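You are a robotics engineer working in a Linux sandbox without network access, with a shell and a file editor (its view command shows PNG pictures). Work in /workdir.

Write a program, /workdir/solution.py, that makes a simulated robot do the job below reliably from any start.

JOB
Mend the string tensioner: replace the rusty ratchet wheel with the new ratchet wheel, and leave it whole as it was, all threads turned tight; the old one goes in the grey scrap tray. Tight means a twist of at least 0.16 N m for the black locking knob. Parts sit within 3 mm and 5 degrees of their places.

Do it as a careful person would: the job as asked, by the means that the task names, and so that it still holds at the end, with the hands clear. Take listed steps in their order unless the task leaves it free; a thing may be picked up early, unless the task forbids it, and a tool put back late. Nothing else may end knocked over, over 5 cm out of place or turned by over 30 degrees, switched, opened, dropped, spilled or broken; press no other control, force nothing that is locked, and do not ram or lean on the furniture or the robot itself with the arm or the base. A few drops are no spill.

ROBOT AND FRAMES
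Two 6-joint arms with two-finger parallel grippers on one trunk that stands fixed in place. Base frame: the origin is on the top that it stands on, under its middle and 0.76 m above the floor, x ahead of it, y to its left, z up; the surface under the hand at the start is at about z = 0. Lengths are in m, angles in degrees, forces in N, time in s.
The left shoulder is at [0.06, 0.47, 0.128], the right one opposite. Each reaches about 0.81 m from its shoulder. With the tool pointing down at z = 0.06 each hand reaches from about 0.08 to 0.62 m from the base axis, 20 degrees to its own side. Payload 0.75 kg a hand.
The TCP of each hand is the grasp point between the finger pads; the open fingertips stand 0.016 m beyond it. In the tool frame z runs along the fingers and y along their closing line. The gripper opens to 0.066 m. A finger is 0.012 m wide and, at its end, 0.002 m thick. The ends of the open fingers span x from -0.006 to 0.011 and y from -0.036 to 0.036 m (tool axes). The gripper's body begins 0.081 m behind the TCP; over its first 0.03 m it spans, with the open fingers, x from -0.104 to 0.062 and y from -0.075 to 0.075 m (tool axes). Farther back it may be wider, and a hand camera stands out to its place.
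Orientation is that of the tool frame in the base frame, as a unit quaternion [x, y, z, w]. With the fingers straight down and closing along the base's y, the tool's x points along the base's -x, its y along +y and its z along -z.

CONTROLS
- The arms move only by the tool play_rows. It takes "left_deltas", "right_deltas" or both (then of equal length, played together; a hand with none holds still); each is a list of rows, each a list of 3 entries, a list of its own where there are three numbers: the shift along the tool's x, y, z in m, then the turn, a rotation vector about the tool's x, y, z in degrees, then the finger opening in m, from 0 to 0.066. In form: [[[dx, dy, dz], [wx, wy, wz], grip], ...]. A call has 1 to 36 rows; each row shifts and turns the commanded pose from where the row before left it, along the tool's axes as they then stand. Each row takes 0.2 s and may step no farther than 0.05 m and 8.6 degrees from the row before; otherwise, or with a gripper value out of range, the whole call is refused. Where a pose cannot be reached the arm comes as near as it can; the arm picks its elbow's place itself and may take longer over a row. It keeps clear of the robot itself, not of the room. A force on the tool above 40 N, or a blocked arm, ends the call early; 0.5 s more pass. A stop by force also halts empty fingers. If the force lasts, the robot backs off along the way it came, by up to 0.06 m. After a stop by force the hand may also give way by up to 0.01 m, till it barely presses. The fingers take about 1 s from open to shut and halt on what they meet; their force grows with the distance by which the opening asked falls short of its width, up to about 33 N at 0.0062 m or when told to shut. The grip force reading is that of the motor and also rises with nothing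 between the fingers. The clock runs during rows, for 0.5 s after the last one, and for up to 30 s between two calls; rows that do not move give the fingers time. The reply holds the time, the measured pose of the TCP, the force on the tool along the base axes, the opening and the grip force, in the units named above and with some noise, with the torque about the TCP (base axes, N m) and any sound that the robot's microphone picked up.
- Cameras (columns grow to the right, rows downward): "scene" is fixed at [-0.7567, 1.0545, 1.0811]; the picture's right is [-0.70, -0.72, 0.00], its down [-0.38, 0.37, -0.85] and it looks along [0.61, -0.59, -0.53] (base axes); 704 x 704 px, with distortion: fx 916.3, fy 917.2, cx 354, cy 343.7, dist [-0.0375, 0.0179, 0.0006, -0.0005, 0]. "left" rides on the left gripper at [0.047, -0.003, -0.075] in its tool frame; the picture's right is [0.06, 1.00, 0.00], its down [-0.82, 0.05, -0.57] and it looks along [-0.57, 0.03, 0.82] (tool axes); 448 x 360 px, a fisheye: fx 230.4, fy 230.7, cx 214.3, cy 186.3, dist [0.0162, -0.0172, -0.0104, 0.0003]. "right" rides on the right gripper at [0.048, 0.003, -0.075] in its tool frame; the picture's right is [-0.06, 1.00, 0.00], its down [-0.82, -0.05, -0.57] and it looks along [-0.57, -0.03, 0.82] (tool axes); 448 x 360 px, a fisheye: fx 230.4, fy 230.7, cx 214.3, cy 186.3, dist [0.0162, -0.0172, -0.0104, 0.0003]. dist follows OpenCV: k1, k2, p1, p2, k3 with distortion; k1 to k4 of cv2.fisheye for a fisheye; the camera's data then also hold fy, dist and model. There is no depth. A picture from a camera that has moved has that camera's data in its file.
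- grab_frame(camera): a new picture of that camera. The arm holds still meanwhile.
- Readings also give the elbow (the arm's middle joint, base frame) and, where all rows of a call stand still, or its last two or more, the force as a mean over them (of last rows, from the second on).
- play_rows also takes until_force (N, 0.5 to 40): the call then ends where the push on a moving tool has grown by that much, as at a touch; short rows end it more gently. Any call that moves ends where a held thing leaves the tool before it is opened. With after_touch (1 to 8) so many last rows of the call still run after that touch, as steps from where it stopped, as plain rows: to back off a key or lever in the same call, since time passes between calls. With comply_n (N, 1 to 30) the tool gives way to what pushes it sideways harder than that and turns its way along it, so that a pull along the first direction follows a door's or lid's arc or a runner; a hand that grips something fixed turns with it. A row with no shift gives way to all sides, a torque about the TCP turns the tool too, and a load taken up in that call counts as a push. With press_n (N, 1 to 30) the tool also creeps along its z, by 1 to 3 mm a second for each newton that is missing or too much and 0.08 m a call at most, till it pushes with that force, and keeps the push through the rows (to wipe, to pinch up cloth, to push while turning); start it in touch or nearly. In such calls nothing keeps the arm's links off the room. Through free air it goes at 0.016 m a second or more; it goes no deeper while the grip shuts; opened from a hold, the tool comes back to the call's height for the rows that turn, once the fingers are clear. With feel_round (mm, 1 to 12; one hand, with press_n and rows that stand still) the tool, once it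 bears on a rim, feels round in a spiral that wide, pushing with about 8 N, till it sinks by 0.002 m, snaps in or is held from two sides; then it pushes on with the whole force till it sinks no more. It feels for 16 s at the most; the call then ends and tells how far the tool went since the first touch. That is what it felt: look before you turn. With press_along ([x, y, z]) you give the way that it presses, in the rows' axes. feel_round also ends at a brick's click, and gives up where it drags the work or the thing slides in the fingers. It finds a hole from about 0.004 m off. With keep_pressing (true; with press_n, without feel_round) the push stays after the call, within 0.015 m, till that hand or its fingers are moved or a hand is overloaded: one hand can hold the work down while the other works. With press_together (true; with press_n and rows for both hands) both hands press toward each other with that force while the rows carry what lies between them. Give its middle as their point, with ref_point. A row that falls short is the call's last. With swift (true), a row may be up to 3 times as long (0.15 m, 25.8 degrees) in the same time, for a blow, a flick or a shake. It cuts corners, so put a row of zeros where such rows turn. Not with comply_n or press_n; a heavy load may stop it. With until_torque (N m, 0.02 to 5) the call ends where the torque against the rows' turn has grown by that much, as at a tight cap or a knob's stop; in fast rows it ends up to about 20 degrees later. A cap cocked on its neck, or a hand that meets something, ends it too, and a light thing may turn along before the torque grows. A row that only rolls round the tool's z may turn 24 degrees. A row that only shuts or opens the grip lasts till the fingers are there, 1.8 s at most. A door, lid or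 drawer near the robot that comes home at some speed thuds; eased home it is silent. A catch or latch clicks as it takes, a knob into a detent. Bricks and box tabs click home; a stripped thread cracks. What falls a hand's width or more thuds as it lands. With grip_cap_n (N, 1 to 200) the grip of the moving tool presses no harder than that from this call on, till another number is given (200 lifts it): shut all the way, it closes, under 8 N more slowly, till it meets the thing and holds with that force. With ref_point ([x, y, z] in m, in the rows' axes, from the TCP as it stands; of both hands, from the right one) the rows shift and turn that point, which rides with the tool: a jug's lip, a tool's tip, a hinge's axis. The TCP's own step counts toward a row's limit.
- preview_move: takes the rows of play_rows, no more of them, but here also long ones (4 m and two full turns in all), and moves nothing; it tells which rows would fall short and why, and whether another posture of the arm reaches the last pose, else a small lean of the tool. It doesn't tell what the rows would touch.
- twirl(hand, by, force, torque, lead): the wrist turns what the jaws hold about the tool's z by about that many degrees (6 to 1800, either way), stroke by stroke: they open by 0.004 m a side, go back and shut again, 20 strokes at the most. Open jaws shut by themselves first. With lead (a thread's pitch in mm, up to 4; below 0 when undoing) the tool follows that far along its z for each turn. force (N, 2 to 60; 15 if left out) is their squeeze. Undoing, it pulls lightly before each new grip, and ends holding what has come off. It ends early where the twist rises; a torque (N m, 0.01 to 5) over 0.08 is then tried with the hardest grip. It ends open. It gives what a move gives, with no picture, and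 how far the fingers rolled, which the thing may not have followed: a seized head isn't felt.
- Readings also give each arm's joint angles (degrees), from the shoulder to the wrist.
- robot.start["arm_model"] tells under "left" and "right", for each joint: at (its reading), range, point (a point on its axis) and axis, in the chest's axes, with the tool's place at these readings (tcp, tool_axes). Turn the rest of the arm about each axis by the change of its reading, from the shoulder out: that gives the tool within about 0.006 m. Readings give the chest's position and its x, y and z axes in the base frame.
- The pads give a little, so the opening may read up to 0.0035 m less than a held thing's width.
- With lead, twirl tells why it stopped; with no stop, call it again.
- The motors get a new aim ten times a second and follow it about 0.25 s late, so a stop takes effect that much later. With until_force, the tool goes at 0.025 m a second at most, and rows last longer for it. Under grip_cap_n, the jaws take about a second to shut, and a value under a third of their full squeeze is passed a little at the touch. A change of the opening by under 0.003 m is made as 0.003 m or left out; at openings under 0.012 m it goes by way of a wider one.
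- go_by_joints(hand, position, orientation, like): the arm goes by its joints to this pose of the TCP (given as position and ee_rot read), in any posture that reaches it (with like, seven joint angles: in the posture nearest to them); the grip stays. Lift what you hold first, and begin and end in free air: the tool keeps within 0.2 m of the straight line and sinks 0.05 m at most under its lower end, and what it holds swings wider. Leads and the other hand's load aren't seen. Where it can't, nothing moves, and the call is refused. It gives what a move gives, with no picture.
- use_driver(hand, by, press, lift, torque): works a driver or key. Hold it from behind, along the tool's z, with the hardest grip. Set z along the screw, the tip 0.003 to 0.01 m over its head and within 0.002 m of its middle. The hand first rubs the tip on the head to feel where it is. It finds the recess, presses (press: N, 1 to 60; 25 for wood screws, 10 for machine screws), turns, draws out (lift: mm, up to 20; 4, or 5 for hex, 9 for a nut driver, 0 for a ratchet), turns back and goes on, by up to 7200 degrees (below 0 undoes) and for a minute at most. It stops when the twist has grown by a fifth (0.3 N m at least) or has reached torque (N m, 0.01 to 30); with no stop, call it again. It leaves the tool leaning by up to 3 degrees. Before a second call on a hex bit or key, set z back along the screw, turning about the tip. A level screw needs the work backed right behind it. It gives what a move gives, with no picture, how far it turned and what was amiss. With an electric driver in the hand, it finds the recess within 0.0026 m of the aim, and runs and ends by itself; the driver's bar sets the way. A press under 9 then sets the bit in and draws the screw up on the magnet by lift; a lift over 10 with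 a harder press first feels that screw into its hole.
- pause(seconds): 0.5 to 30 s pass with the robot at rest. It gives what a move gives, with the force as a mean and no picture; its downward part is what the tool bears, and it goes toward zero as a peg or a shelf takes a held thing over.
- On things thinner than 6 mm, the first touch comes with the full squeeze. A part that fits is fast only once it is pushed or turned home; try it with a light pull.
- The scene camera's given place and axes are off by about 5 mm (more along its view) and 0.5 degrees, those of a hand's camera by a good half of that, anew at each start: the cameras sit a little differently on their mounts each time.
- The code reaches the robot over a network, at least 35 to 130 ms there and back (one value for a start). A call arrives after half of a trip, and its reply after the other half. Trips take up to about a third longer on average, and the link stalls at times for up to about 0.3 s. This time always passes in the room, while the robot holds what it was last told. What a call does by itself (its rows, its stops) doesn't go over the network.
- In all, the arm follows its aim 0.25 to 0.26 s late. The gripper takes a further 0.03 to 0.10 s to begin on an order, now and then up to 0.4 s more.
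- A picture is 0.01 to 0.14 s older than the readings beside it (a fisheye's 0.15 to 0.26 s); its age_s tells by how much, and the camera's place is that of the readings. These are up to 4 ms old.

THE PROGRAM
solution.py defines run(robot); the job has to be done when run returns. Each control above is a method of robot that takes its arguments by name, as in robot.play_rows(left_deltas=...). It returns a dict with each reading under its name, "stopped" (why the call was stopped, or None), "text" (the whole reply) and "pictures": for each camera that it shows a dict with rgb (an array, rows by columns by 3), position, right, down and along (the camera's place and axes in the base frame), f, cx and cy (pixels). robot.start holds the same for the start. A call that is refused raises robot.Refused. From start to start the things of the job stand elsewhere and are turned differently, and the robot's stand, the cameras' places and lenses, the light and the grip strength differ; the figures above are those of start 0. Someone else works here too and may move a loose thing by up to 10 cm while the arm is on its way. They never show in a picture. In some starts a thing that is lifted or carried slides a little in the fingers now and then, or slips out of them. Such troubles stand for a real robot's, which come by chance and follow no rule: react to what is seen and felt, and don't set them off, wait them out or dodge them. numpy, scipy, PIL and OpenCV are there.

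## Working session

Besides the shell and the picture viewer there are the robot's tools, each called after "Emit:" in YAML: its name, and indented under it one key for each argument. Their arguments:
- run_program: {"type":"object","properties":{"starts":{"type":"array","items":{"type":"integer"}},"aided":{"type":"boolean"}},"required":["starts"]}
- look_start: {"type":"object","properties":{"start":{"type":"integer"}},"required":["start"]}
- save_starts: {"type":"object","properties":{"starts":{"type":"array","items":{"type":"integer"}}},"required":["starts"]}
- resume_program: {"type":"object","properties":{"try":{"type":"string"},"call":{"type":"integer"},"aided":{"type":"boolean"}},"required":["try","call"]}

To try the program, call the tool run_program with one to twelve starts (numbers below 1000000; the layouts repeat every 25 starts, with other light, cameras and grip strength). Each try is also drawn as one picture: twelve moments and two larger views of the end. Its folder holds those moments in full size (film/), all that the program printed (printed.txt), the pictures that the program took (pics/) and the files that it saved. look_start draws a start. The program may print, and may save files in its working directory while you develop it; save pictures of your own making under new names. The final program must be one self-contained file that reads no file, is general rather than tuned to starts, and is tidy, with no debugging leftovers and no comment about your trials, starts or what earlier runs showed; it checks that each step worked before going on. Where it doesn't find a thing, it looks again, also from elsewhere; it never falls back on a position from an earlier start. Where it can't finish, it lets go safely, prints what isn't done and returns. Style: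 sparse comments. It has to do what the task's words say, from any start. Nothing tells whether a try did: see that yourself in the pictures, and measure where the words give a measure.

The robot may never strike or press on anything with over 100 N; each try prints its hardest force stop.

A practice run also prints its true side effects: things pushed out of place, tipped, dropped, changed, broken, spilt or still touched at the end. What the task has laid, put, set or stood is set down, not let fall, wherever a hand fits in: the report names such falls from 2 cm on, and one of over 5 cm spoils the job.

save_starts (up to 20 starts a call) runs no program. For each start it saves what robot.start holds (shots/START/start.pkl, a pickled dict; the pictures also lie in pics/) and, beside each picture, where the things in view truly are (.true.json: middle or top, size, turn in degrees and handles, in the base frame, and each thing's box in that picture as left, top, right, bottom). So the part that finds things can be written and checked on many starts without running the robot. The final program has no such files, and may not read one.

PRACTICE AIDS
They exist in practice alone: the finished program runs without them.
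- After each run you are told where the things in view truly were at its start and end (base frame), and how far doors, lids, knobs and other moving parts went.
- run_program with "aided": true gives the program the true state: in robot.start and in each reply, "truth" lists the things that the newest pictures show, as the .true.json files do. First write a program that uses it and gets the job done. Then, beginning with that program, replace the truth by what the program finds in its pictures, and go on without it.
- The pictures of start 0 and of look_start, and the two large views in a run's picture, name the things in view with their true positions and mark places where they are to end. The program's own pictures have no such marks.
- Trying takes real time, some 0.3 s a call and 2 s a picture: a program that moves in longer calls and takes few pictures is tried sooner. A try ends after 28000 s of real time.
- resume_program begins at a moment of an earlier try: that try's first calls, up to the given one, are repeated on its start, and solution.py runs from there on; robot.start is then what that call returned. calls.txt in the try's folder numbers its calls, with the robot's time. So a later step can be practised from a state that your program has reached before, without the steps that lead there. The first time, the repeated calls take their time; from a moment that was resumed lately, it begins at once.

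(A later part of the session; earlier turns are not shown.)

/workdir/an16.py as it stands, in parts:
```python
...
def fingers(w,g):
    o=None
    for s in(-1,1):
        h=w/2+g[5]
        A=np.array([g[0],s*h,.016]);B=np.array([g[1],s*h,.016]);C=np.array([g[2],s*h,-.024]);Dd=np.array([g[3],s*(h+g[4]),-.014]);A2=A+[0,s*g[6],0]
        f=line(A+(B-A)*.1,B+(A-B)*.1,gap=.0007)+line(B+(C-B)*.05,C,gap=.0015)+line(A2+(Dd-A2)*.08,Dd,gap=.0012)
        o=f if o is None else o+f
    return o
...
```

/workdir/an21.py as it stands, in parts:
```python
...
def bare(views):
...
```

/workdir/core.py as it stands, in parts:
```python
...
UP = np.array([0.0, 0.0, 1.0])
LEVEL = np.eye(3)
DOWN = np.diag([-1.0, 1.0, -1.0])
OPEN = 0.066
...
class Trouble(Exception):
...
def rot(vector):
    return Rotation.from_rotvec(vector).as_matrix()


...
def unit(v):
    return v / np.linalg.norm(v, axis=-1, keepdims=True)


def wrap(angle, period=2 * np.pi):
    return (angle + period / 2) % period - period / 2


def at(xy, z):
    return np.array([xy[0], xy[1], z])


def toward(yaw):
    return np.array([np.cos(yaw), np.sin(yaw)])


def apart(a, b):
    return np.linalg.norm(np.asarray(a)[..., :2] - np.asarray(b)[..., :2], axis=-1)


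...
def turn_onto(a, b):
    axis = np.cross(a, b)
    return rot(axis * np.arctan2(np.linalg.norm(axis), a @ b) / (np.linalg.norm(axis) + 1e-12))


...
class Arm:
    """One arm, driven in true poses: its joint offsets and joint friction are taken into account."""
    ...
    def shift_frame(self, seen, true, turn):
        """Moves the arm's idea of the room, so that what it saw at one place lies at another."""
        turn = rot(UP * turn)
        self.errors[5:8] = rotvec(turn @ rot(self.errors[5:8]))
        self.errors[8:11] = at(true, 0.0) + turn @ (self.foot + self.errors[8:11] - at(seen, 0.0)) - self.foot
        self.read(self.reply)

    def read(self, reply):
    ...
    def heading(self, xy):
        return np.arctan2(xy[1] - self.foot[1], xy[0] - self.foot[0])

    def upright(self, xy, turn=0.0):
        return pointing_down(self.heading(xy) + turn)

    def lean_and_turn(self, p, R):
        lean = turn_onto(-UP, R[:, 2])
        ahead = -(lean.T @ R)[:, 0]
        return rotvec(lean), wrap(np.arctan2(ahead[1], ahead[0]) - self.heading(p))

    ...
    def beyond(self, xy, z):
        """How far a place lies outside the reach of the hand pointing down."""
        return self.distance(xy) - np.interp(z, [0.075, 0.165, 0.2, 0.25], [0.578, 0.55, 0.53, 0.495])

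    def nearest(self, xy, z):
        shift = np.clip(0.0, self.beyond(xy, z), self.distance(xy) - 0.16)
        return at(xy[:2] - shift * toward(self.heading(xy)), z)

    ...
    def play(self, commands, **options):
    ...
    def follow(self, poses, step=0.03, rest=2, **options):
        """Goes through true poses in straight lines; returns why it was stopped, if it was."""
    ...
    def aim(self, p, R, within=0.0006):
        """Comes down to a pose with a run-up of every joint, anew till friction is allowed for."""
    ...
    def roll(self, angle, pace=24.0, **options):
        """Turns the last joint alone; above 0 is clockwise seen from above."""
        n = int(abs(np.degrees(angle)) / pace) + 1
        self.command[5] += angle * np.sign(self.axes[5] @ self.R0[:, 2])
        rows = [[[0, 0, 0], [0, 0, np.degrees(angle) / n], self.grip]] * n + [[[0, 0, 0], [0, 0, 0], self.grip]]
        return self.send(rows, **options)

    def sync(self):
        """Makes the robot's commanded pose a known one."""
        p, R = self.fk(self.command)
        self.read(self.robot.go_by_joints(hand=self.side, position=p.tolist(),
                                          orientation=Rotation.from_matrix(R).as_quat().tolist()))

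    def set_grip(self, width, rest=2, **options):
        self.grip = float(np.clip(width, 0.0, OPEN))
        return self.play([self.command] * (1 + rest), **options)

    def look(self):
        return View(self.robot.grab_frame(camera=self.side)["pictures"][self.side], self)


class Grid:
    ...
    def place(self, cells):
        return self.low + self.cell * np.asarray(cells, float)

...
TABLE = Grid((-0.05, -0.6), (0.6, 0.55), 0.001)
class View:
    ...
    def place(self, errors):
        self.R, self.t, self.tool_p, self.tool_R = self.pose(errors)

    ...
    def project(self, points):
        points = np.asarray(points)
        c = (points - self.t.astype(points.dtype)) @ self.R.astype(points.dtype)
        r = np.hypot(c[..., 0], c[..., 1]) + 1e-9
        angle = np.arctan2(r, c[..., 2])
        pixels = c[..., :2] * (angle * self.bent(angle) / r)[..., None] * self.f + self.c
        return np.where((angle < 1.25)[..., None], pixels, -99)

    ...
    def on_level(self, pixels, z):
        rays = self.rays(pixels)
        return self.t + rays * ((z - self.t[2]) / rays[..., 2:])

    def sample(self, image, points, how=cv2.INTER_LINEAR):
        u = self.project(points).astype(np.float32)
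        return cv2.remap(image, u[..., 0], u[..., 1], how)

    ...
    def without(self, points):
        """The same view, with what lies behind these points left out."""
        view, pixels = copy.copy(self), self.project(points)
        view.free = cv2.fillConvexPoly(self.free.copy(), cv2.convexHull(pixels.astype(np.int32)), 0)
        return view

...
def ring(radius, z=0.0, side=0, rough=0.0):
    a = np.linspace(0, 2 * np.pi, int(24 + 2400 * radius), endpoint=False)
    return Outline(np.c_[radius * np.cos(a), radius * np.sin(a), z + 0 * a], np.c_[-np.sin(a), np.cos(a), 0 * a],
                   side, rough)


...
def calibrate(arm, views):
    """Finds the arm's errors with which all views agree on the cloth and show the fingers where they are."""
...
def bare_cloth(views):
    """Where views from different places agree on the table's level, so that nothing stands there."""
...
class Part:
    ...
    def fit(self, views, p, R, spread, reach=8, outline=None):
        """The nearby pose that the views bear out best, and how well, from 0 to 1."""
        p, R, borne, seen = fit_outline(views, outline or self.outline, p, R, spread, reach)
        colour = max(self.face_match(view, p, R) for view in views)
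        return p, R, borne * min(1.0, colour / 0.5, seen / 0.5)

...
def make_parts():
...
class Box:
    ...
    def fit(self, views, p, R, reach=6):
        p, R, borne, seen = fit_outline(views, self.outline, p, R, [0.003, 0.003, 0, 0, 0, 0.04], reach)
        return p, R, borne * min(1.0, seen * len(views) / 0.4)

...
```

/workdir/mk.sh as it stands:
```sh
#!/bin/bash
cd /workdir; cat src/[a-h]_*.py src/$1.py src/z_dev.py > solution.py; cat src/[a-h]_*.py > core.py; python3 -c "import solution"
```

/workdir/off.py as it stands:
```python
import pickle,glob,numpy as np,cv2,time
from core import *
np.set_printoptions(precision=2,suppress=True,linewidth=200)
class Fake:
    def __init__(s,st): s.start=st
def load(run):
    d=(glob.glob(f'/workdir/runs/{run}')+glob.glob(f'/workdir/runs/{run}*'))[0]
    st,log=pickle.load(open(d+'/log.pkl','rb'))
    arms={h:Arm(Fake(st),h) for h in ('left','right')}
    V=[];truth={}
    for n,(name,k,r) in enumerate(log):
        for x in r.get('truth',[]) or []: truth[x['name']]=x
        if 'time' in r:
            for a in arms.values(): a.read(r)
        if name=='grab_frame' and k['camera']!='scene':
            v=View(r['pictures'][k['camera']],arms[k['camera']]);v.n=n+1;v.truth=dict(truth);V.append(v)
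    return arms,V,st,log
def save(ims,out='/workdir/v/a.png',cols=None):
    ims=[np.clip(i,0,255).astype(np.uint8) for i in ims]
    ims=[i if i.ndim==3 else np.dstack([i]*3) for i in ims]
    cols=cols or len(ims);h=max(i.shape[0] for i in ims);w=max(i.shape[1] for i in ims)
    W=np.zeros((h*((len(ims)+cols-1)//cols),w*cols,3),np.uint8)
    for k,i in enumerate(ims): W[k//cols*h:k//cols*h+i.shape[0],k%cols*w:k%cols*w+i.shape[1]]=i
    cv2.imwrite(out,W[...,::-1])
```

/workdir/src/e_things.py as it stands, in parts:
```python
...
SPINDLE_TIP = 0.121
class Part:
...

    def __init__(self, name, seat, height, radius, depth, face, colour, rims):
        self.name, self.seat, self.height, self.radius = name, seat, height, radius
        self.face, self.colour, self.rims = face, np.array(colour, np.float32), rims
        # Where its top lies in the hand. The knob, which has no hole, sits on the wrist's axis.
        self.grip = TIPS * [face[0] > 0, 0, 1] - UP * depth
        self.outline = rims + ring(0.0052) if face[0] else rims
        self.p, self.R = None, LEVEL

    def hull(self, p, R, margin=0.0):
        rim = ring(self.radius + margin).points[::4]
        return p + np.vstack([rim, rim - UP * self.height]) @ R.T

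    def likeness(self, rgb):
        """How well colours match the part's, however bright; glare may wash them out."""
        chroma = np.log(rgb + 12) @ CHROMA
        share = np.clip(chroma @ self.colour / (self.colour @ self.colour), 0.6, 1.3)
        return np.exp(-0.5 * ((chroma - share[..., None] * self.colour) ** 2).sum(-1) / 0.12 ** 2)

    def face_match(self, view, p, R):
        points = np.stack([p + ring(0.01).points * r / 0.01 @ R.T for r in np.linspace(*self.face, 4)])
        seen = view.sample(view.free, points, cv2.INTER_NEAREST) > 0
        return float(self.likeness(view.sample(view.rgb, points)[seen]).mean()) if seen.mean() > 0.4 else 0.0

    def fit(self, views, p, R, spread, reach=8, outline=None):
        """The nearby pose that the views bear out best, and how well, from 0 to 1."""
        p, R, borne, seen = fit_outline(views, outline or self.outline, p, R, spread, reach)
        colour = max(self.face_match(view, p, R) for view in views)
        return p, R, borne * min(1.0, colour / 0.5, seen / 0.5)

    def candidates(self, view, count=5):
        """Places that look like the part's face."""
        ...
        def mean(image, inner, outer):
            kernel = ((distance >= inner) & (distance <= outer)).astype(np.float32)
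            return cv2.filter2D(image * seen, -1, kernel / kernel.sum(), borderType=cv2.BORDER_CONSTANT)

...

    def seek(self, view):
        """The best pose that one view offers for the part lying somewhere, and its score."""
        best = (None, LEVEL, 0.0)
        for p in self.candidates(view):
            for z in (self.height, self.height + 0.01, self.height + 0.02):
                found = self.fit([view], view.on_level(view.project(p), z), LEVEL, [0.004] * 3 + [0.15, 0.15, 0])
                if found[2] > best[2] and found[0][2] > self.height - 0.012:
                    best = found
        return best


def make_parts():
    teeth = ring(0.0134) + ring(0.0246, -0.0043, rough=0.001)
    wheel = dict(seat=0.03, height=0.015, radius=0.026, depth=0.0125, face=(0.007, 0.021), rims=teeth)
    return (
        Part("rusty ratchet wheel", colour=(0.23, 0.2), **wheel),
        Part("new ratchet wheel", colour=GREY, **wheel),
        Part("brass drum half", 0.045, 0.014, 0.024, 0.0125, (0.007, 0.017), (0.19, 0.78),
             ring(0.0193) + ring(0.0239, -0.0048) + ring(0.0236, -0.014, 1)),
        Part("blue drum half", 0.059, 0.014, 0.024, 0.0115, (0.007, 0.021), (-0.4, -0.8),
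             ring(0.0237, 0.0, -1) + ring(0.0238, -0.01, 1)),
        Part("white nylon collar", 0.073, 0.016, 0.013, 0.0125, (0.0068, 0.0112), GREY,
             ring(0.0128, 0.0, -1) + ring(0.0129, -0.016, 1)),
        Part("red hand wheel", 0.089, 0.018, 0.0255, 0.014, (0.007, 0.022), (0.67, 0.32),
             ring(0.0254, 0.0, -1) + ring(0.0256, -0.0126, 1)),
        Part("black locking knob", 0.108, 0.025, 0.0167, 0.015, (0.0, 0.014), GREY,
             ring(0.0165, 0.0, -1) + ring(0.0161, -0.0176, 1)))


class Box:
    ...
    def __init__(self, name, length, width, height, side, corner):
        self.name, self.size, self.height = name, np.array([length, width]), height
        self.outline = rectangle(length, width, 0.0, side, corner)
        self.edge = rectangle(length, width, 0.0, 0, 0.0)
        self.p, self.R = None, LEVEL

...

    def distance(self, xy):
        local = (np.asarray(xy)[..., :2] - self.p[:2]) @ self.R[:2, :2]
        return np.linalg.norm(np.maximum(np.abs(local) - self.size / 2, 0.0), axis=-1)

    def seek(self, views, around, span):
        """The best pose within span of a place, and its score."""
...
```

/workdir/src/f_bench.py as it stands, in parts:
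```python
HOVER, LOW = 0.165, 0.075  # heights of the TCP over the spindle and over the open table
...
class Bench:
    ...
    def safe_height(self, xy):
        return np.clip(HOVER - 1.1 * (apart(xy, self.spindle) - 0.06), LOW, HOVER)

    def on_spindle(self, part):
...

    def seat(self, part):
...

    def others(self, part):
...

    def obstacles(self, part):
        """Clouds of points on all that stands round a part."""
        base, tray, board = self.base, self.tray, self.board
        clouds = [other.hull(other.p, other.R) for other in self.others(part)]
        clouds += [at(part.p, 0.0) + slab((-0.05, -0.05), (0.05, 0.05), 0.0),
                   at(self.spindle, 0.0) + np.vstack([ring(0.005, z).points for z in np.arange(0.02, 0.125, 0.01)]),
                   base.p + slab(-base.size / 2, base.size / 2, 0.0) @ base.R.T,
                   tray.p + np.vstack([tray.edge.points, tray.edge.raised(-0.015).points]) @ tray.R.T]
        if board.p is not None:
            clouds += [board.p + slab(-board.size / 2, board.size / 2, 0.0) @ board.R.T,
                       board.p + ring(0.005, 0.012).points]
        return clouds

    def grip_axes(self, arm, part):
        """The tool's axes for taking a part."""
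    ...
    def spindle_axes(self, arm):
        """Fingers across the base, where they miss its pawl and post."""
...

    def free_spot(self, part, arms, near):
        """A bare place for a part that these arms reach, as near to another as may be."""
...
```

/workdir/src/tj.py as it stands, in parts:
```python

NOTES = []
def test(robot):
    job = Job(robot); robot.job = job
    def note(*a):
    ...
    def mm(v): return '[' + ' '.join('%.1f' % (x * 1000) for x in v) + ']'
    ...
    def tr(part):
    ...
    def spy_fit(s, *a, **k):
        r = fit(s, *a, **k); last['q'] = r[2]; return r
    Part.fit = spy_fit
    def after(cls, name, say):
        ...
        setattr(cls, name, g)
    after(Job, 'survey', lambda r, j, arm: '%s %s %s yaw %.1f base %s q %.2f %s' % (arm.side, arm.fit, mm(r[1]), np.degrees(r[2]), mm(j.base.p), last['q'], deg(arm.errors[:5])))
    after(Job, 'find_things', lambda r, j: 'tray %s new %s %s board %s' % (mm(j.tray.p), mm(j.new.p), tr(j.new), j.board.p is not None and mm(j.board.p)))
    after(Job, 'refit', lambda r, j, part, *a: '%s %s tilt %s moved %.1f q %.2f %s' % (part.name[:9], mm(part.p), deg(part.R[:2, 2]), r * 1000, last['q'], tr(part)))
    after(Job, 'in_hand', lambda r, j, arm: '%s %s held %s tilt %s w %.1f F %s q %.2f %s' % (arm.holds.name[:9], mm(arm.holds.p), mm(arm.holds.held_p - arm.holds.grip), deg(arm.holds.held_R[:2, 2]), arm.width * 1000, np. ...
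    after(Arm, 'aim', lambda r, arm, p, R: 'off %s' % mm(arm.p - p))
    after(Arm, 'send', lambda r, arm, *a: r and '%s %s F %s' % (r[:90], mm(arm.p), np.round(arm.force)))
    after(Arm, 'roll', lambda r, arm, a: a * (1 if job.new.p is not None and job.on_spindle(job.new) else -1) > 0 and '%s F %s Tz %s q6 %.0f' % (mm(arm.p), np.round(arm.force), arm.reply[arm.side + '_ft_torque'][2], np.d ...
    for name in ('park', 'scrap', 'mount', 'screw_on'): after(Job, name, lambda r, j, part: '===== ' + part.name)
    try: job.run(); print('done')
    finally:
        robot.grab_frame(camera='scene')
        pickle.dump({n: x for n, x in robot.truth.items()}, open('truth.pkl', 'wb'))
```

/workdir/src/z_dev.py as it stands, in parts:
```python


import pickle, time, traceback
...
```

View /workdir/v/a.png

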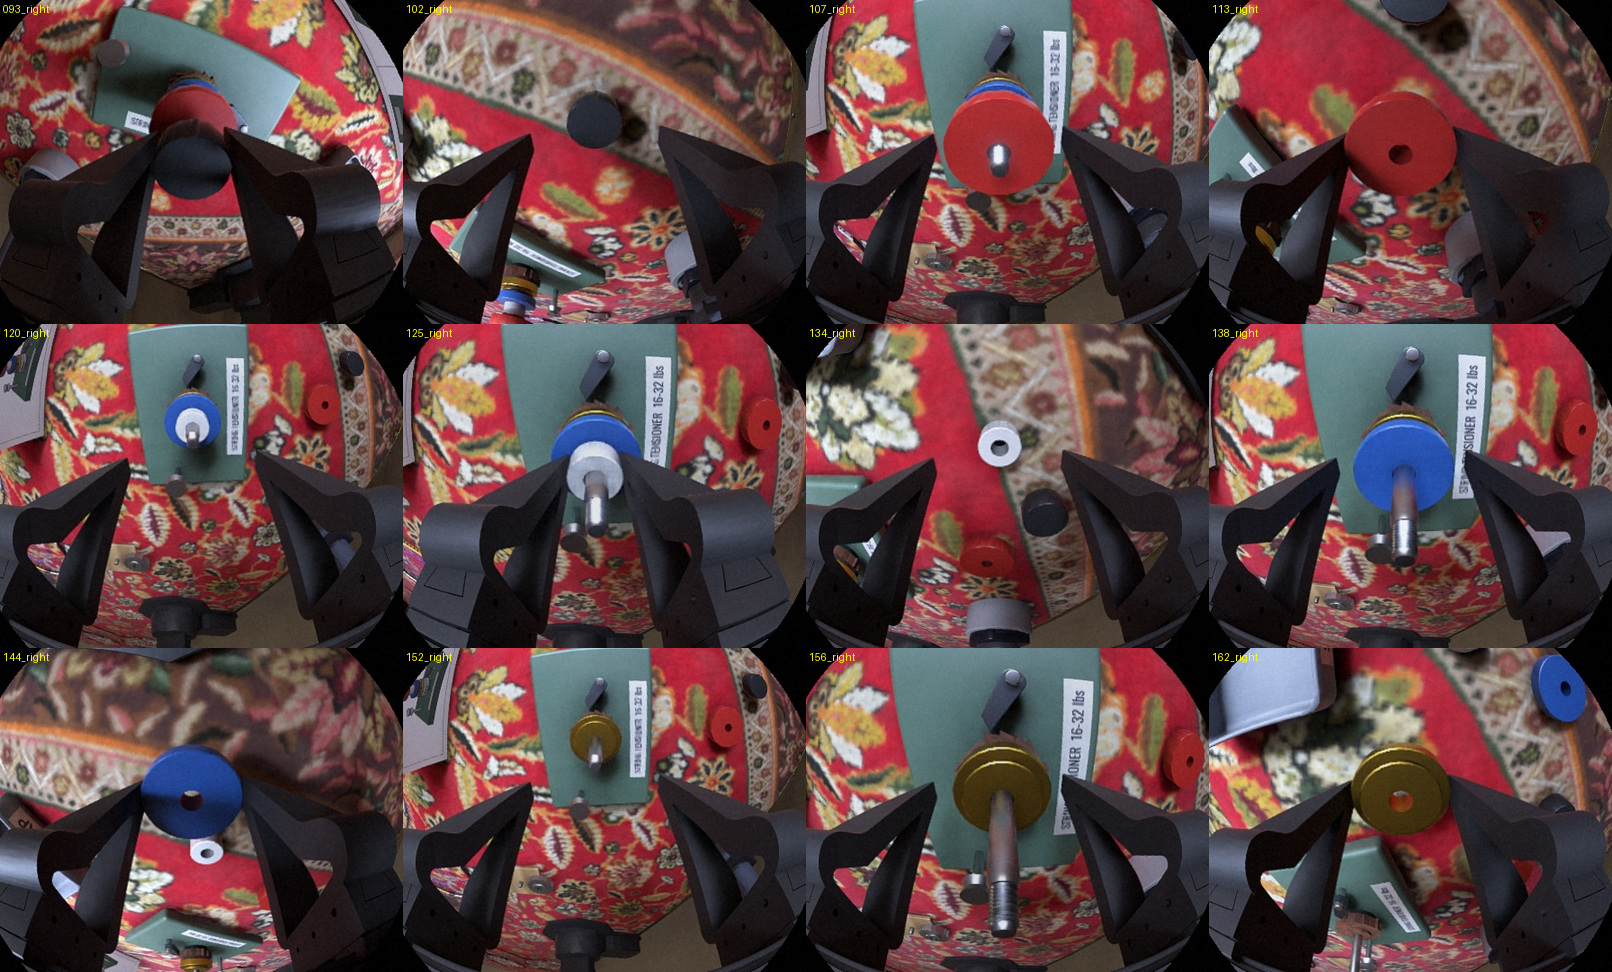

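```bash
cd /workdir && cat >> off.py <<'E'

def views_of(run):
    """All views of a job run with the run's own calibration (from state pickle or recomputed)."""
    arms,V,st,log=load(run)
    d=(glob.glob(f'/workdir/runs/{run}')+glob.glob(f'/workdir/runs/{run}*'))[0]
    f=sorted(glob.glob(d+'/state_*.pkl'))
    if f:
        S=pickle.load(open(f[0],'rb'))
        for h in arms: arms[h].errors=S['errors'][h]
    else:
        for h in arms: calibrate(arms[h],[v for v in V if v.arm is arms[h]][:9])
    for v in V: v.place(v.arm.errors)
    # offset from the true frame to each arm's frame, by the knob
    knob=make_parts()[-1];off={}
    for h in arms:
        vs=[v for v in V if v.arm is arms[h]][7:9];c=np.array(vs[-1].truth['black locking knob']['centre'])
        best=max((knob.fit(vs,at(c[:2]+[dx,dy],.133),LEVEL,[.003,.003,.001,0,0,0]) for dx in(-.01,0,.01) for dy in (-.01,0,.01)),key=lambda f:f[2])
        off[h]=at(best[0]-c,0)
    for v in V: v.off=off[v.arm.side]
    return arms,V,st,log
E
cat > an24.py <<'E'
from off import *
arms,V,st,log=views_of('015')
pickle.dump(V,open('v/V15.pkl','wb'))
P=make_parts()
for part in P:
    out=[]
    for v in V[18:]:
        x=v.truth.get(part.name)
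        if not x or x['centre'][2]>0.02: continue
        p=np.array(x['centre'])+v.off+UP*part.height/2
        p,R,q=part.fit([v],p,LEVEL,[.003,.003,.001,0,0,0])
        if q<0.4: continue
        pts=np.stack([p+ring(0.01).points*r/0.01 for r in np.linspace(*part.face,4)])
        g=v.sample(v.gray,pts);out.append('%.1f'%(np.median(g)/np.median(v.gray)))
    print(part.name,' '.join(out))
E
time python3 an24.py
```

```text
rusty ratchet wheel 1.3
new ratchet wheel 1.7 1.5 1.0 0.9 1.4 1.4 1.0 0.9 1.0 0.9 1.0 1.0 1.0 1.0 1.0 1.5 1.0 1.0 2.6 1.1 1.0 1.0
brass drum half 0.9 0.8 0.9 0.9 0.9
blue drum half 1.1 1.1 1.0 1.0 1.1 0.9 0.9 0.8
white nylon collar 3.2 3.6 3.1
red hand wheel 1.1 1.1 1.0 1.0 0.7 0.7 1.1 1.0 1.0 1.1 1.0 1.0 1.0 1.1 0.9 1.0 1.1 1.1 0.9 1.2 1.1 1.0 1.1 1.1 1.0 0.9
black locking knob 0.6 0.5 0.5 0.4 0.5 0.5 0.5 0.6 0.6 0.5 0.5
real	0m10.779s
user	0m10.571s
sys	0m1.989s
```

```bash
cd /workdir && python3 - <<'E'
s=open('src/e_things.py').read()
old=s[s.index("    def seek(self, view):"):s.index("def make_parts():")]
s=s.replace(old,'''    def seek(self, view):
        """Poses, with their scores, in which the part may be lying somewhere in a view."""
        found = []
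        for p in self.candidates(view):
            fits = [self.fit([view], view.on_level(view.project(p), self.height + z), LEVEL,
                             [0.004] * 3 + [0.15, 0.15, 0]) for z in (0.0, 0.01, 0.02)]
            p, R, score = max(fits, key=lambda fit: fit[2])
            if p[2] > self.height - 0.012:
                found.append((p, R, score * self.shade_match(view, p, R)))
        return sorted(found, key=lambda fit: -fit[2])


''')
s=s.replace('''    def face_match(self, view, p, R):
        points = np.stack([p + ring(0.01).points * r / 0.01 @ R.T for r in np.linspace(*self.face, 4)])
        seen = view.sample(view.free, points, cv2.INTER_NEAREST) > 0
        return float(self.likeness(view.sample(view.rgb, points)[seen]).mean()) if seen.mean() > 0.4 else 0.0
''','''    def face_colours(self, view, p, R):
        points = np.stack([p + ring(0.01).points * r / 0.01 @ R.T for r in np.linspace(*self.face, 4)])
        seen = view.sample(view.free, points, cv2.INTER_NEAREST) > 0
        return view.sample(view.rgb, points)[seen] if seen.mean() > 0.4 else None

    def face_match(self, view, p, R):
        rgb = self.face_colours(view, p, R)
        return 0.0 if rgb is None else float(self.likeness(rgb).mean())

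    def shade_match(self, view, p, R):
        """Whether the face is about as light as the part's, beside the rest of the picture."""
        rgb = self.face_colours(view, p, R)
        shade = 1.0 if rgb is None else (np.median(rgb.mean(1)) + 1) / (np.median(view.gray) + 1)
        return min(1.0, shade / self.shades[0], self.shades[1] / shade)
''')
s=s.replace("def __init__(self, name, seat, height, radius, depth, face, colour, rims):","def __init__(self, name, seat, height, radius, depth, face, colour, rims, shades=(0.4, 5.0)):")
s=s.replace("self.face, self.colour, self.rims = face, np.array(colour, np.float32), rims","self.face, self.colour, self.shades = face, np.array(colour, np.float32), shades")
s=s.replace("ring(0.0128, 0.0, -1) + ring(0.0129, -0.016, 1)),","ring(0.0128, 0.0, -1) + ring(0.0129, -0.016, 1), shades=(1.8, 20.0)),")
s=s.replace("ring(0.0165, 0.0, -1) + ring(0.0161, -0.0176, 1)))","ring(0.0165, 0.0, -1) + ring(0.0161, -0.0176, 1), shades=(0.01, 0.8)))")
s=s.replace('0.108, 0.025, 0.0167, 0.015,','0.108, 0.025, 0.0167, 0.0135,')
s=s.replace('''    def fit(self, views, p, R, spread, reach=8, outline=None):''','''    def fit(self, views, p, R, spread, reach=8):''').replace("outline or self.outline","self.outline")
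open('src/e_things.py','w').write(s)
E
./mk.sh tj; cat > an25.py <<'E'
from off import *
V=pickle.load(open('v/V15.pkl','rb'))
P=make_parts()
sel=[v for v in V if v.tool_p[2]>0.05]
for part in P:
    hit=[];false=[];t=time.time()
    for v in sel:
        x=v.truth.get(part.name)
        for p,R,q in part.seek(v):
            near=[o.name for o in P if o.name in v.truth and apart(p,np.array(v.truth[o.name]['centre'])+v.off)<0.03]
            if part.name in near: hit.append('%.2f'%q) if x['centre'][2]<0.02 and q>0.25 else 0
            elif q>0.3: false.append('%.2f%s'%(q,'*' if near else ''))
    print(part.name,'%.2fs'%((time.time()-t)/len(sel)),'\n hit',' '.join(hit),'\n false',' '.join(sorted(false)[::-1][:25]))
E
python3 an25.py
```

```text
rusty ratchet wheel 0.13s 
 hit 0.67 
 false 0.48 0.48 0.46 0.44* 0.43* 0.43 0.42 0.42 0.42 0.41* 0.41 0.41 0.41 0.41 0.41 0.40* 0.40 0.40 0.40 0.39 0.39 0.39 0.39 0.39 0.39
new ratchet wheel 0.13s 
 hit 0.57 0.60 0.58 0.58 0.56 0.61 0.59 0.58 0.60 
 false 0.56* 0.54* 0.49* 0.39 0.39 0.39 0.38 0.38 0.38 0.37* 0.37 0.37 0.37 0.36 0.36 0.36 0.36 0.35* 0.35 0.35 0.35 0.34 0.34 0.33* 0.33
brass drum half 0.13s 
 hit 0.77 0.72 
 false 0.44 0.38 0.35 0.33 0.33 0.32 0.32 0.32 0.32 0.32 0.32 0.31 0.31 0.31 0.30 0.30 0.30 0.30 0.30
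blue drum half 0.06s 
 hit 0.84 0.86 0.88 0.86 0.83 
 false 0.48 0.37
white nylon collar 0.11s 
 hit 0.90 0.70 0.84 0.34 
 false 0.65* 0.63* 0.61* 0.58* 0.53* 0.49* 0.44 0.43* 0.41* 0.38 0.37 0.35 0.35 0.34 0.34 0.34 0.33 0.33 0.32 0.32 0.32 0.32 0.32 0.32 0.31
red hand wheel 0.11s 
 hit 0.83 0.67 0.68 0.66 0.26 0.25 0.67 0.68 0.26 0.68 0.68 0.29 0.69 0.63 0.26 0.25 0.65 0.28 0.26 0.66 0.68 0.27 0.63 0.66 0.66 0.28 0.68 0.27 0.65 0.26 0.65 
 false 0.41 0.40 0.39 0.39 0.39 0.39 0.38 0.37 0.37 0.35 0.35 0.35 0.35 0.35 0.35 0.35 0.34 0.34 0.34 0.34 0.34 0.34 0.33* 0.33 0.33
black locking knob 0.09s 
 hit 0.73 0.81 0.80 0.85 0.37 0.25 0.79 0.82 0.79 0.83 0.83 0.80 0.85 0.26 
 false 0.54 0.54 0.50 0.47 0.38* 0.37 0.37 0.35 0.34 0.34 0.33 0.33 0.32 0.31* 0.30 0.30
```

```bash
cd /workdir && cat > src/g_job.py <<'E'


SURVEY = ((0.27, 0.33, 0.25, 0), (0.12, 0.24, 0.22, 0), (0.2, 0.27, 0.17, -45), (0.3, 0.2, 0.2, 45),
          (0.19, 0.12, 0.25, 0), (0.24, 0.08, 0.2, -45), (0.22, 0.03, 0.21, 40))
PITCH = 0.00125
STROKE = np.radians(330)
CLIMB = PITCH * STROKE / (2 * np.pi)
SQUEEZE = 20


class Lost(Trouble):
    """A part is no longer where it was."""


class Job(Bench):
    def __init__(self, robot):
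        super().__init__()
        self.robot = robot
        self.arms = self.left, self.right = Arm(robot, "left"), Arm(robot, "right")
        self.rusty, self.new, *self.spacers, self.knob = self.parts
        self.active = None

    # Moving

    def move(self, arm, poses, **options):
        stopped = arm.follow(poses, **options)
        if stopped and arm.holds:
            self.check_hold(arm)
        if stopped and "until_force" not in options:
            raise Trouble(f"the {arm.side} arm was stopped: {stopped}")
        return stopped

    def lower(self, arm, p, R, force=8, step=0.005):
        """Comes down to a pose till something is felt; gives how far short it ended."""
        self.move(arm, [(arm.p + 0.006 * unit(p - arm.p), arm.R)], step=0.003, rest=1)
        self.move(arm, [(p, R)], step=step, until_force=force)
        return arm.p[2] - p[2]

    def travel(self, arm, p, R):
        """Goes to a pose by the near side of the table, low over the cloth and high over the tensioner."""
        if self.active not in (None, arm):
            self.retire(self.active)
        self.active = arm
        corners = [arm.p[:2], p[:2]]
        inner, outer = sorted(corners, key=lambda xy: abs(xy[1]))
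        if outer[0] > inner[0] + 0.04 and apart(inner, outer) > 0.15:
            corners.insert(1, np.array([inner[0] + 0.03, outer[1]]))
        marks = np.r_[0.0, np.cumsum(apart(corners[1:], corners[:-1]))]
        ends = arm.lean_and_turn(arm.p, arm.R), arm.lean_and_turn(p, R)
        near = marks[-1] < 0.02 and abs(ends[0][1] - ends[1][1]) < 0.3
        poses = []
        for k in np.linspace(0.0, 1.0, int(max(marks[-1] / 0.025, abs(ends[0][1] - ends[1][1]) / 0.5)) + 2):
            way = k * marks[-1]
            xy = np.array([np.interp(way, marks, axis) for axis in np.transpose(corners)])
            lean, turn = ((1 - k) * a + k * b for a, b in zip(*ends))
            z = max(0.0 if near else self.safe_height(xy), arm.p[2] - way, p[2] - (marks[-1] - way))
            poses.append((arm.nearest(xy, z), rot(lean) @ arm.upright(xy, turn)))
        self.move(arm, poses + [(p, R)], rest=3)

    def retire(self, arm):
        home = np.array([0.2, 0.36 * np.sign(arm.foot[1]), 0.2])
        if self.spindle is None:
            self.move(arm, [(arm.nearest(arm.p, 0.2), arm.R), (home, arm.upright(home))], step=0.045)
        else:
            self.travel(arm, home, arm.upright(home))
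        self.active = None

    def worker(self, *places):
        """An arm that reaches all these places, if there is one."""
        for arm, margin in ((self.right, 0.0), (self.left, 0.012)):
            if max(arm.beyond(p, self.safe_height(p)) for p in places) < -margin:
                return arm
        return None

    def nearest_arm(self, p):
        return self.worker(p) or min(self.arms, key=lambda arm: arm.distance(p))

    # Finding things

    def survey(self, arm):
        """Calibrates an arm and finds the tensioner as that arm sees it."""
        side = np.sign(arm.foot[1])
        views = []

        def look_from(p, turn):
            self.move(arm, [(p, arm.upright(p, np.radians(side * turn)))], step=0.045, rest=3)
            views.append(arm.look())

        for shift in (0.0, -0.03, 0.02):
            for x, y, z, turn in SURVEY:
                look_from(np.array([x + shift, side * (y + shift), z]), turn)
            if not calibrate(arm, views):
                continue
            p, R, _ = self.base.seek(views, np.array([0.22, -0.03]), 0.25)
            for turn in (50, -50):
                look_from(arm.nearest(p, 0.175), turn)
            calibrate(arm, views)
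            top, _, score = self.knob.fit(views[-2:], at(p, 0.133), LEVEL, [0.003, 0.003, 0.001, 0, 0, 0])
            if score > 0.4:
                self.base.p, self.base.R, _ = self.base.fit(views[-3:], p, R)
                self.retire(arm)
                return views, top, self.base.yaw
        raise Trouble("the tensioner was not found")

    def find_things(self):
        left_views, seen, seen_yaw = self.survey(self.left)
        right_views, top, yaw = self.survey(self.right)
        self.left.shift_frame(seen, top, wrap(yaw - seen_yaw, np.pi))
        for view in left_views:
            view.place(self.left.errors)
        self.spindle = top[:2]
        self.bare = bare_cloth(left_views) | bare_cloth(right_views)
        for part in [self.rusty, self.knob] + self.spacers:
            part.p = self.seat(part)
        self.tray.p, self.tray.R, score = self.tray.seek(right_views, np.array([0.25, -0.33]), 0.22)
        if score < 0.55:
            self.locate(self.tray, self.right, 0.55)
        self.new.p, self.new.R, score = max(
            [(at((0.22, 0.22), 0.02), LEVEL, 0.0)] + [fit for view in left_views[:5] for fit in self.new.seek(view)
                                                     if not self.claimed(self.new, fit[0])], key=lambda fit: fit[2])
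        p, R, borne = self.board.seek(left_views, self.new.p, 0.1)
        if borne > 0.45:
            self.board.p, self.board.R = p, R
        if score < 0.42:
            self.search(self.new)

    def look_round(self, arm, place, z=0.18):
        views, p = [], arm.nearest(place, z)
        for turn in np.radians([-110, 0, 110]):
            self.travel(arm, p, arm.upright(p, turn))
            views.append(arm.look())
        return views

    def locate(self, box, arm, needed):
        """Finds the tray or the base anew."""
        place = box.p
        for z in (0.2, 0.24):
            p, R, score = box.seek(self.look_round(arm, place, z), box.p, 0.15)
            if score > needed:
                box.p, box.R = p, R
                return
            place = p
        raise Trouble(f"the {box.name} was not found")

    def refit(self, part, view, spread):
        """Takes a part's pose from a close view; gives how far it lay from where it was thought to be."""
        threaded = self.on_spindle(part)
        level = [spread, spread, spread / 2, 0, 0, 0]
        p, R, score = part.fit([view], part.p, part.R, level if threaded else level[:3] + [0.1, 0.1, 0])
        if score < 0.33:
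            raise Lost(part)
        if not threaded and R[2, 2] > np.cos(np.radians(7)):
            p, R, _ = part.fit([view], p, LEVEL, level, reach=4)
        moved = np.linalg.norm(p - part.p)
        part.p, part.R = p, R
        return moved

    def confirm(self, part, p, R):
        """Looks at a place from two sides for a part standing there."""
        arm, views = self.nearest_arm(p), []
        over = arm.nearest(p, max(self.safe_height(p), p[2] + 0.07))
        for turn in np.radians([-40, 40]):
            self.travel(arm, over, arm.upright(over, turn))
            views.append(arm.look())
        p, R, score = max((part.fit(views, start, R, [0.004] * 3 + [0.12, 0.12, 0], reach=10)
                           for start in (p, at(p, part.height))), key=lambda fit: fit[2])
        if score > 0.42 and p[2] > part.height - 0.004:
            part.p, part.R = p, R
        return part.p is not None

    def search(self, part):
        """Looks for a part: on the spindle, round where it was, and then all over the table."""
        last, part.p, tried = part.p, None, []
        if apart(last, self.spindle) < 0.08 and self.confirm(part, self.seat(part), LEVEL):
            return
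        for place in [last] + [last[:2] + 0.12 * toward(a) for a in np.radians([180, -60, 60])] + [
                (x, y) for y in (-0.15, -0.3, 0.15, 0.3) for x in (0.12, 0.28)]:
            place = np.array([np.clip(place[0], 0.1, max(0.28, last[0])), place[1]])
            views = self.look_round(self.nearest_arm(place), place)
            guesses = sorted((fit for view in views for fit in part.seek(view)), key=lambda fit: -fit[2])
            for p, R, score in guesses:
                if score > 0.44 and not self.claimed(part, p) and all(apart(p, other) > 0.01 for other in tried):
                    if self.confirm(part, p, R):
                        return
                    tried.append(p)
        part.p = last
        raise Trouble(f"the {part.name} was not found")

    def review(self):
        """Makes sure of all parts that lie loose."""
        for part in self.parts:
            last = part.p
            if not self.on_spindle(part):
                part.p = None
                if not self.confirm(part, last, part.R):
                    part.p = last
                    self.search(part)

    # Holding things

    def check_hold(self, arm):
        if arm.width > 0.012:
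            arm.play([arm.command] * 4)
        if arm.width < 0.012:
            part, arm.holds = arm.holds, None
            part.p = arm.p.copy()
            arm.set_grip(OPEN)
            raise Lost(part)

    def in_hand(self, arm):
        """Sees how the held part lies in the fingers."""
        part, view, best = arm.holds, arm.look(), 0.3
        for shift, tilt in [((0, 0), 0.0), ((0, 0.004), 0.0), ((0, 0.008), 0.0), ((0, -0.004), 0.0),
                            ((0.004, 0), 0.0), ((-0.004, 0), 0.0), ((0, 0), 0.2), ((0, 0), -0.2)]:
            p = view.tool_p + view.tool_R @ (part.held_p + [shift[0], 0, shift[1]])
            R = view.tool_R @ rot([0, tilt, 0]) @ part.held_R
            p, R, score = part.fit([view], p, R, [0.003, 0.001, 0.002, 0.01, 0.1, 0])
            if score > best + 0.03:
                best, part.p, part.R = score, p, R
        if best == 0.3 or arm.width < 0.012:
            self.check_hold(arm)
            part.p, part.R = view.tool_p + view.tool_R @ part.held_p, view.tool_R @ part.held_R
        part.held_p, part.held_R = (part.p - view.tool_p) @ view.tool_R, view.tool_R.T @ part.R
        return view.without(part.hull(part.p, part.R, 0.002))

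    def holding_pose(self, arm, bottom, R):
        """The tool's pose, near R, with which the part it holds stands level on a point."""
        part = arm.holds
        if (R @ part.held_R)[2, 2] < np.cos(np.radians(4)):
            R = turn_onto(R @ part.held_R[:, 2], UP) @ R
        return bottom + UP * part.height - R @ part.held_p, R

    def reach_round(self, arm, part, wanted=None):
        """Brings the open fingers round a part."""
        threaded = self.on_spindle(part)
        for _ in range(4):
            R = self.grip_axes(arm, part) if wanted is None else wanted
            self.travel(arm, at(self.spindle, HOVER) if threaded else part.p - R @ part.grip - 0.05 * R[:, 2], R)
            before = part.R[:, 2]
            if self.refit(part, arm.look(), 0.004) < 0.005 and before @ part.R[:, 2] > 0.995:
                break
        if threaded and np.linalg.norm(part.p - self.seat(part)) < 0.003:
            part.p = self.seat(part)
        for _ in range(3):
            p = part.p - R @ part.grip
            self.move(arm, [(p - (0.02 if threaded else 0.04) * R[:, 2], R)], step=0.012, rest=1)
            if self.lower(arm, p, R) > 0.005:
                self.move(arm, [(p - 0.05 * R[:, 2], R)])
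                self.review()
                break
            view = arm.look()
            self.refit(part, view, 0.002)
            part.held_p, part.held_R = (part.p - view.tool_p) @ view.tool_R, DOWN
            if np.abs(part.held_p - part.grip).max() < 0.003:
                return
        raise Lost(part)

    def let_go(self, arm):
        part, arm.holds = arm.holds, None
        part.p, part.R = arm.p + arm.R @ part.held_p, LEVEL
        arm.set_grip(OPEN)
        self.move(arm, [(arm.p - 0.035 * arm.R[:, 2], arm.R)], step=0.015)
        self.refit(part, arm.look(), 0.002)

    def take(self, arm, part):
        self.reach_round(arm, part)
        threaded = self.on_spindle(part)
        arm.set_grip(0.0, grip_cap_n=SQUEEZE)
        arm.holds = part
        self.check_hold(arm)
        self.move(arm, [(at(arm.p, HOVER) if threaded else arm.p - 0.025 * arm.R[:, 2], arm.R)], step=0.012)

    def set_down(self, arm, spot, R):
        """Lowers the held part from over a spot and lets it go; not if something is in the way."""
        if self.lower(arm, *self.holding_pose(arm, spot - UP * 0.0015, R)) > 0.007:
            self.move(arm, [self.holding_pose(arm, spot + UP * 0.04, R)])
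            return False
        self.let_go(arm)
        return True

    def lay_aside(self, arm, arms, near):
        part = arm.holds
        for attempt in range(4):
            spot = at(self.free_spot(part, arms, near), 0.0)
            part.p, part.R = spot + UP * part.height, LEVEL
            R = self.grip_axes(arm, part)
            self.travel(arm, *self.holding_pose(arm, spot + UP * 0.04, R))
            self.in_hand(arm)
            if self.set_down(arm, spot, R):
                return self.review() if attempt else None
            self.bare[apart(TABLE.points(0.0), spot) < 0.05] = 0
        raise Trouble(f"there is no room for the {part.name}")

    # The steps of the job

    def persist(self, part, step):
        for _ in range(8):
            try:
                return step(part)
            except Lost as lost:
                print(f"Looking for the {lost.args[0].name}.")
                self.search(lost.args[0])
        raise Trouble(f"the {part.name} could not be held")

    def bring(self, part, goal):
        """Takes a part with an arm that reaches the goal; the other arm hands it over if need be."""
        if not self.worker(part.p, goal):
            arm = self.nearest_arm(part.p)
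            self.take(arm, part)
            self.lay_aside(arm, self.arms, (0.15, 0.0))
        arm = self.worker(part.p, goal)
        if not arm:
            raise Trouble(f"the {part.name} is out of reach")
        self.take(arm, part)
        return arm

    def park(self, part):
        if self.base.distance(part.p) > part.radius + 0.005:
            return
        arm = self.nearest_arm(part.p)
        if part is self.knob and self.on_spindle(part):
            self.unscrew(arm)
        else:
            self.take(arm, part)
        self.lay_aside(arm, [arm], (0.1, 0.2 * np.sign(arm.foot[1])))

    def scrap(self, part):
        tray = self.tray
        if tray.distance(part.p, -0.02) == 0 and part.p[2] < 0.025:
            return
        arm = self.bring(part, tray.p)
        for _ in range(4):
            R = arm.upright(tray.p, wrap(tray.yaw + np.pi / 2 - arm.heading(tray.p), np.pi))
            self.travel(arm, *self.holding_pose(arm, at(tray.p, 0.06), R))
            p, turned, score = tray.fit([self.in_hand(arm)], tray.p, tray.R, reach=8)
            if score > 0.5:
                tray.p, tray.R = p, turned
                if self.set_down(arm, at(tray.p, 0.004), R):
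                    return
            self.locate(tray, arm, 0.55)
        raise Trouble("the rusty wheel does not go into the tray")

    def enter(self, arm, R, depth):
        """Feels the held part onto the spindle's tip."""
        part = arm.holds
        self.travel(arm, *self.holding_pose(arm, at(self.spindle, SPINDLE_TIP + 0.02), R))
        for offset in [np.zeros(2)] * 2 + [0.002 * toward(a) for a in np.radians([0, 180, 90, 270])]:
            self.in_hand(arm)
            p, tool = self.holding_pose(arm, at(self.spindle + offset, SPINDLE_TIP + 0.004), R)
            arm.aim(p, tool)
            self.move(arm, [(p - UP * (depth + 0.006), tool)], step=0.002, until_force=7)
            self.in_hand(arm)
            if part.p[2] - part.height < SPINDLE_TIP - depth + 0.003:
                return
            self.move(arm, [(arm.p + UP * 0.016, arm.R)], step=0.008)
        raise Trouble(f"the {part.name} does not go onto the spindle")

    def seated(self, part):
        return self.on_spindle(part) and abs(part.p[2] - self.seat(part)[2]) < 0.0025

    def mount(self, part):
        if self.seated(part):
            return
        arm = self.bring(part, self.spindle)
        R = self.spindle_axes(arm)
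        self.enter(arm, R, 0.012)
        self.move(arm, [self.holding_pose(arm, at(self.spindle, part.seat - 0.002), R)], step=0.005, until_force=12)
        self.let_go(arm)
        if not self.seated(part):
            raise Lost(part)

    def next_stroke(self, arm, way, p):
        arm.set_grip(0.046, rest=0)
        arm.roll(-way * STROKE)
        if abs(arm.p[2] - p[2]) > 0.0018:
            self.move(arm, [(p, arm.R)], step=0.002)
        arm.set_grip(0.0, rest=1, grip_cap_n=SQUEEZE)

    def unscrew(self, arm):
        knob = self.knob
        self.reach_round(arm, knob, arm.upright(self.spindle, -STROKE / 2))
        arm.set_grip(0.0, grip_cap_n=SQUEEZE)
        top = at(self.spindle, knob.p[2])
        for _ in range(14):
            arm.roll(-STROKE)
            top[2] = min(top[2] + CLIMB, 0.141)
            if top[2] > 0.1385:
                command, knob.held_p = arm.command.copy(), (top - arm.p) @ arm.R
                self.move(arm, [(arm.p + UP * 0.004, arm.R)], step=0.002)
                if arm.force[2] > -11 and not self.move(arm, [(at(arm.p, HOVER), arm.R)], step=0.003, until_force=9):
                    arm.holds = knob
                    return self.check_hold(arm)
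                arm.play([command] * 2)
            self.next_stroke(arm, -1, top + UP * knob.grip[2])
        raise Trouble("the knob does not come off")

    def screw_on(self, knob):
        arm = self.bring(knob, self.spindle)
        self.enter(arm, arm.upright(self.spindle, STROKE / 2), 0.006)
        arm.holds = None
        top = at(self.spindle, knob.p[2])
        for _ in range(12):
            if arm.roll(STROKE, until_torque=0.12):
                break
            top[2] = max(top[2] - CLIMB, 0.133)
            self.next_stroke(arm, 1, top + UP * knob.grip[2])
            arm.look()  #DEV
        arm.read(self.robot.twirl(hand=arm.side, by=90, force=30, torque=0.3, lead=PITCH * 1000))
        arm.command = arm.q.copy()
        arm.sync()
        arm.set_grip(OPEN)
        self.move(arm, [(at(arm.p, HOVER), arm.R)], step=0.012)
        knob.p = self.seat(knob)
        self.refit(knob, arm.look(), 0.002)

    def steps(self):
        return ([(part, self.park) for part in [self.knob] + self.spacers[::-1]] + [(self.rusty, self.scrap)]
                + [(part, self.mount) for part in [self.new] + self.spacers] + [(self.knob, self.screw_on)])

    def run(self):
        for arm in self.arms:
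            arm.sync()
        self.find_things()
        for part, step in self.steps():
            self.persist(part, step)
        self.retire(self.active)
E
python3 - <<'E'
s=open('/workdir/src/f_bench.py').read()
s=s.replace('''    def obstacles(self, part):''','''    def claimed(self, part, p):
        """Whether another part is known to be at a place."""
        return any(np.linalg.norm(p - other.p) < 0.02 for other in self.others(part))

    def obstacles(self, part):''')
open('/workdir/src/f_bench.py','w').write(s)
s=open('/workdir/src/e_things.py').read()
s=s.replace('''    def distance(self, xy):''','''    def distance(self, xy, margin=0.0):''').replace("np.abs(local) - self.size / 2, 0.0)","np.abs(local) - self.size / 2 - margin, 0.0)")
open('/workdir/src/e_things.py','w').write(s)
s=open('/workdir/src/tj.py').read()
s=s.replace('''    for name in ('park', 'scrap', 'mount', 'screw_on'): after(Job, name, lambda r, j, part: '===== ' + part.name)
    try: job.run(); print('done')
''','''    def dump(k):
        pickle.dump(dict(k=k, errors={a.side: a.errors for a in job.arms}, trim={a.side: a.trim for a in job.arms}, start=robot.start, spindle=job.spindle, bare=job.bare,
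            active=job.active and job.active.side, things=[(x.p, x.R) for x in job.parts + (job.base, job.tray, job.board)]), open('state_%03d.pkl' % robot.n, 'wb'))
    def stepped(r, j, part, step):
        k = j.steps().index((part, step)) + 1; dump(k); return '===== %d %s %s' % (k, part.name, tr(part))
    after(Job, 'persist', stepped)
    after(Job, 'find_things', lambda r, j: dump(0))
    after(Job, 'search', lambda r, j, part: '%s %s %s' % (part.name, mm(part.p), tr(part)))
    after(Job, 'confirm', lambda r, j, part, p, R: '%s %s %s q %.2f %s' % (part.name[:9], mm(p), r, last['q'], tr(part)))
    after(Job, 'locate', lambda r, j, box, *a: '%s %s %s' % (box.name, mm(box.p), tr(box)))
    tw = robot.twirl
    def twirl(**k):
        r = tw(**k); note('twirl', r['stopped'], r['text'].split('chest axes')[1][55:].strip().replace('\\n', ' ')); return r
    robot.twirl = twirl
    try:
        if RESUME:
            S = pickle.load(open(RESUME, 'rb')); now = robot.start; robot.start = S['start']; Job.__init__(job, robot)
            robot.n = int(RESUME[-7:-4]); now = robot.pause(seconds=0.5)
            for a in job.arms: a.errors, a.trim = S['errors'][a.side], S['trim'][a.side]; a.read(now); a.command = a.q.copy(); a.sync()
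            job.spindle, job.bare, job.active = S['spindle'], S['bare'], S['active'] and getattr(job, S['active'])
            for x, (p, R) in zip(job.parts + (job.base, job.tray, job.board), S['things']): x.p, x.R = p, R
            for part, step in job.steps()[S['k']:]: job.persist(part, step)
            job.retire(job.active)
        else: job.run()
        print('done')
''')
s=s.replace("NOTES = []","NOTES = []\nRESUME = None")
s=s.replace("r = fit(s, *a, **k); last['q'] = r[2]; return r","r = fit(s, *a, **k); last['q'] = max(r[2], last.get('q', 0) if last.get('n') == robot.n else 0); last['n'] = robot.n; return r")
open('/workdir/src/tj.py','w').write(s)
E
./mk.sh tj
```

```text
(no output)
```

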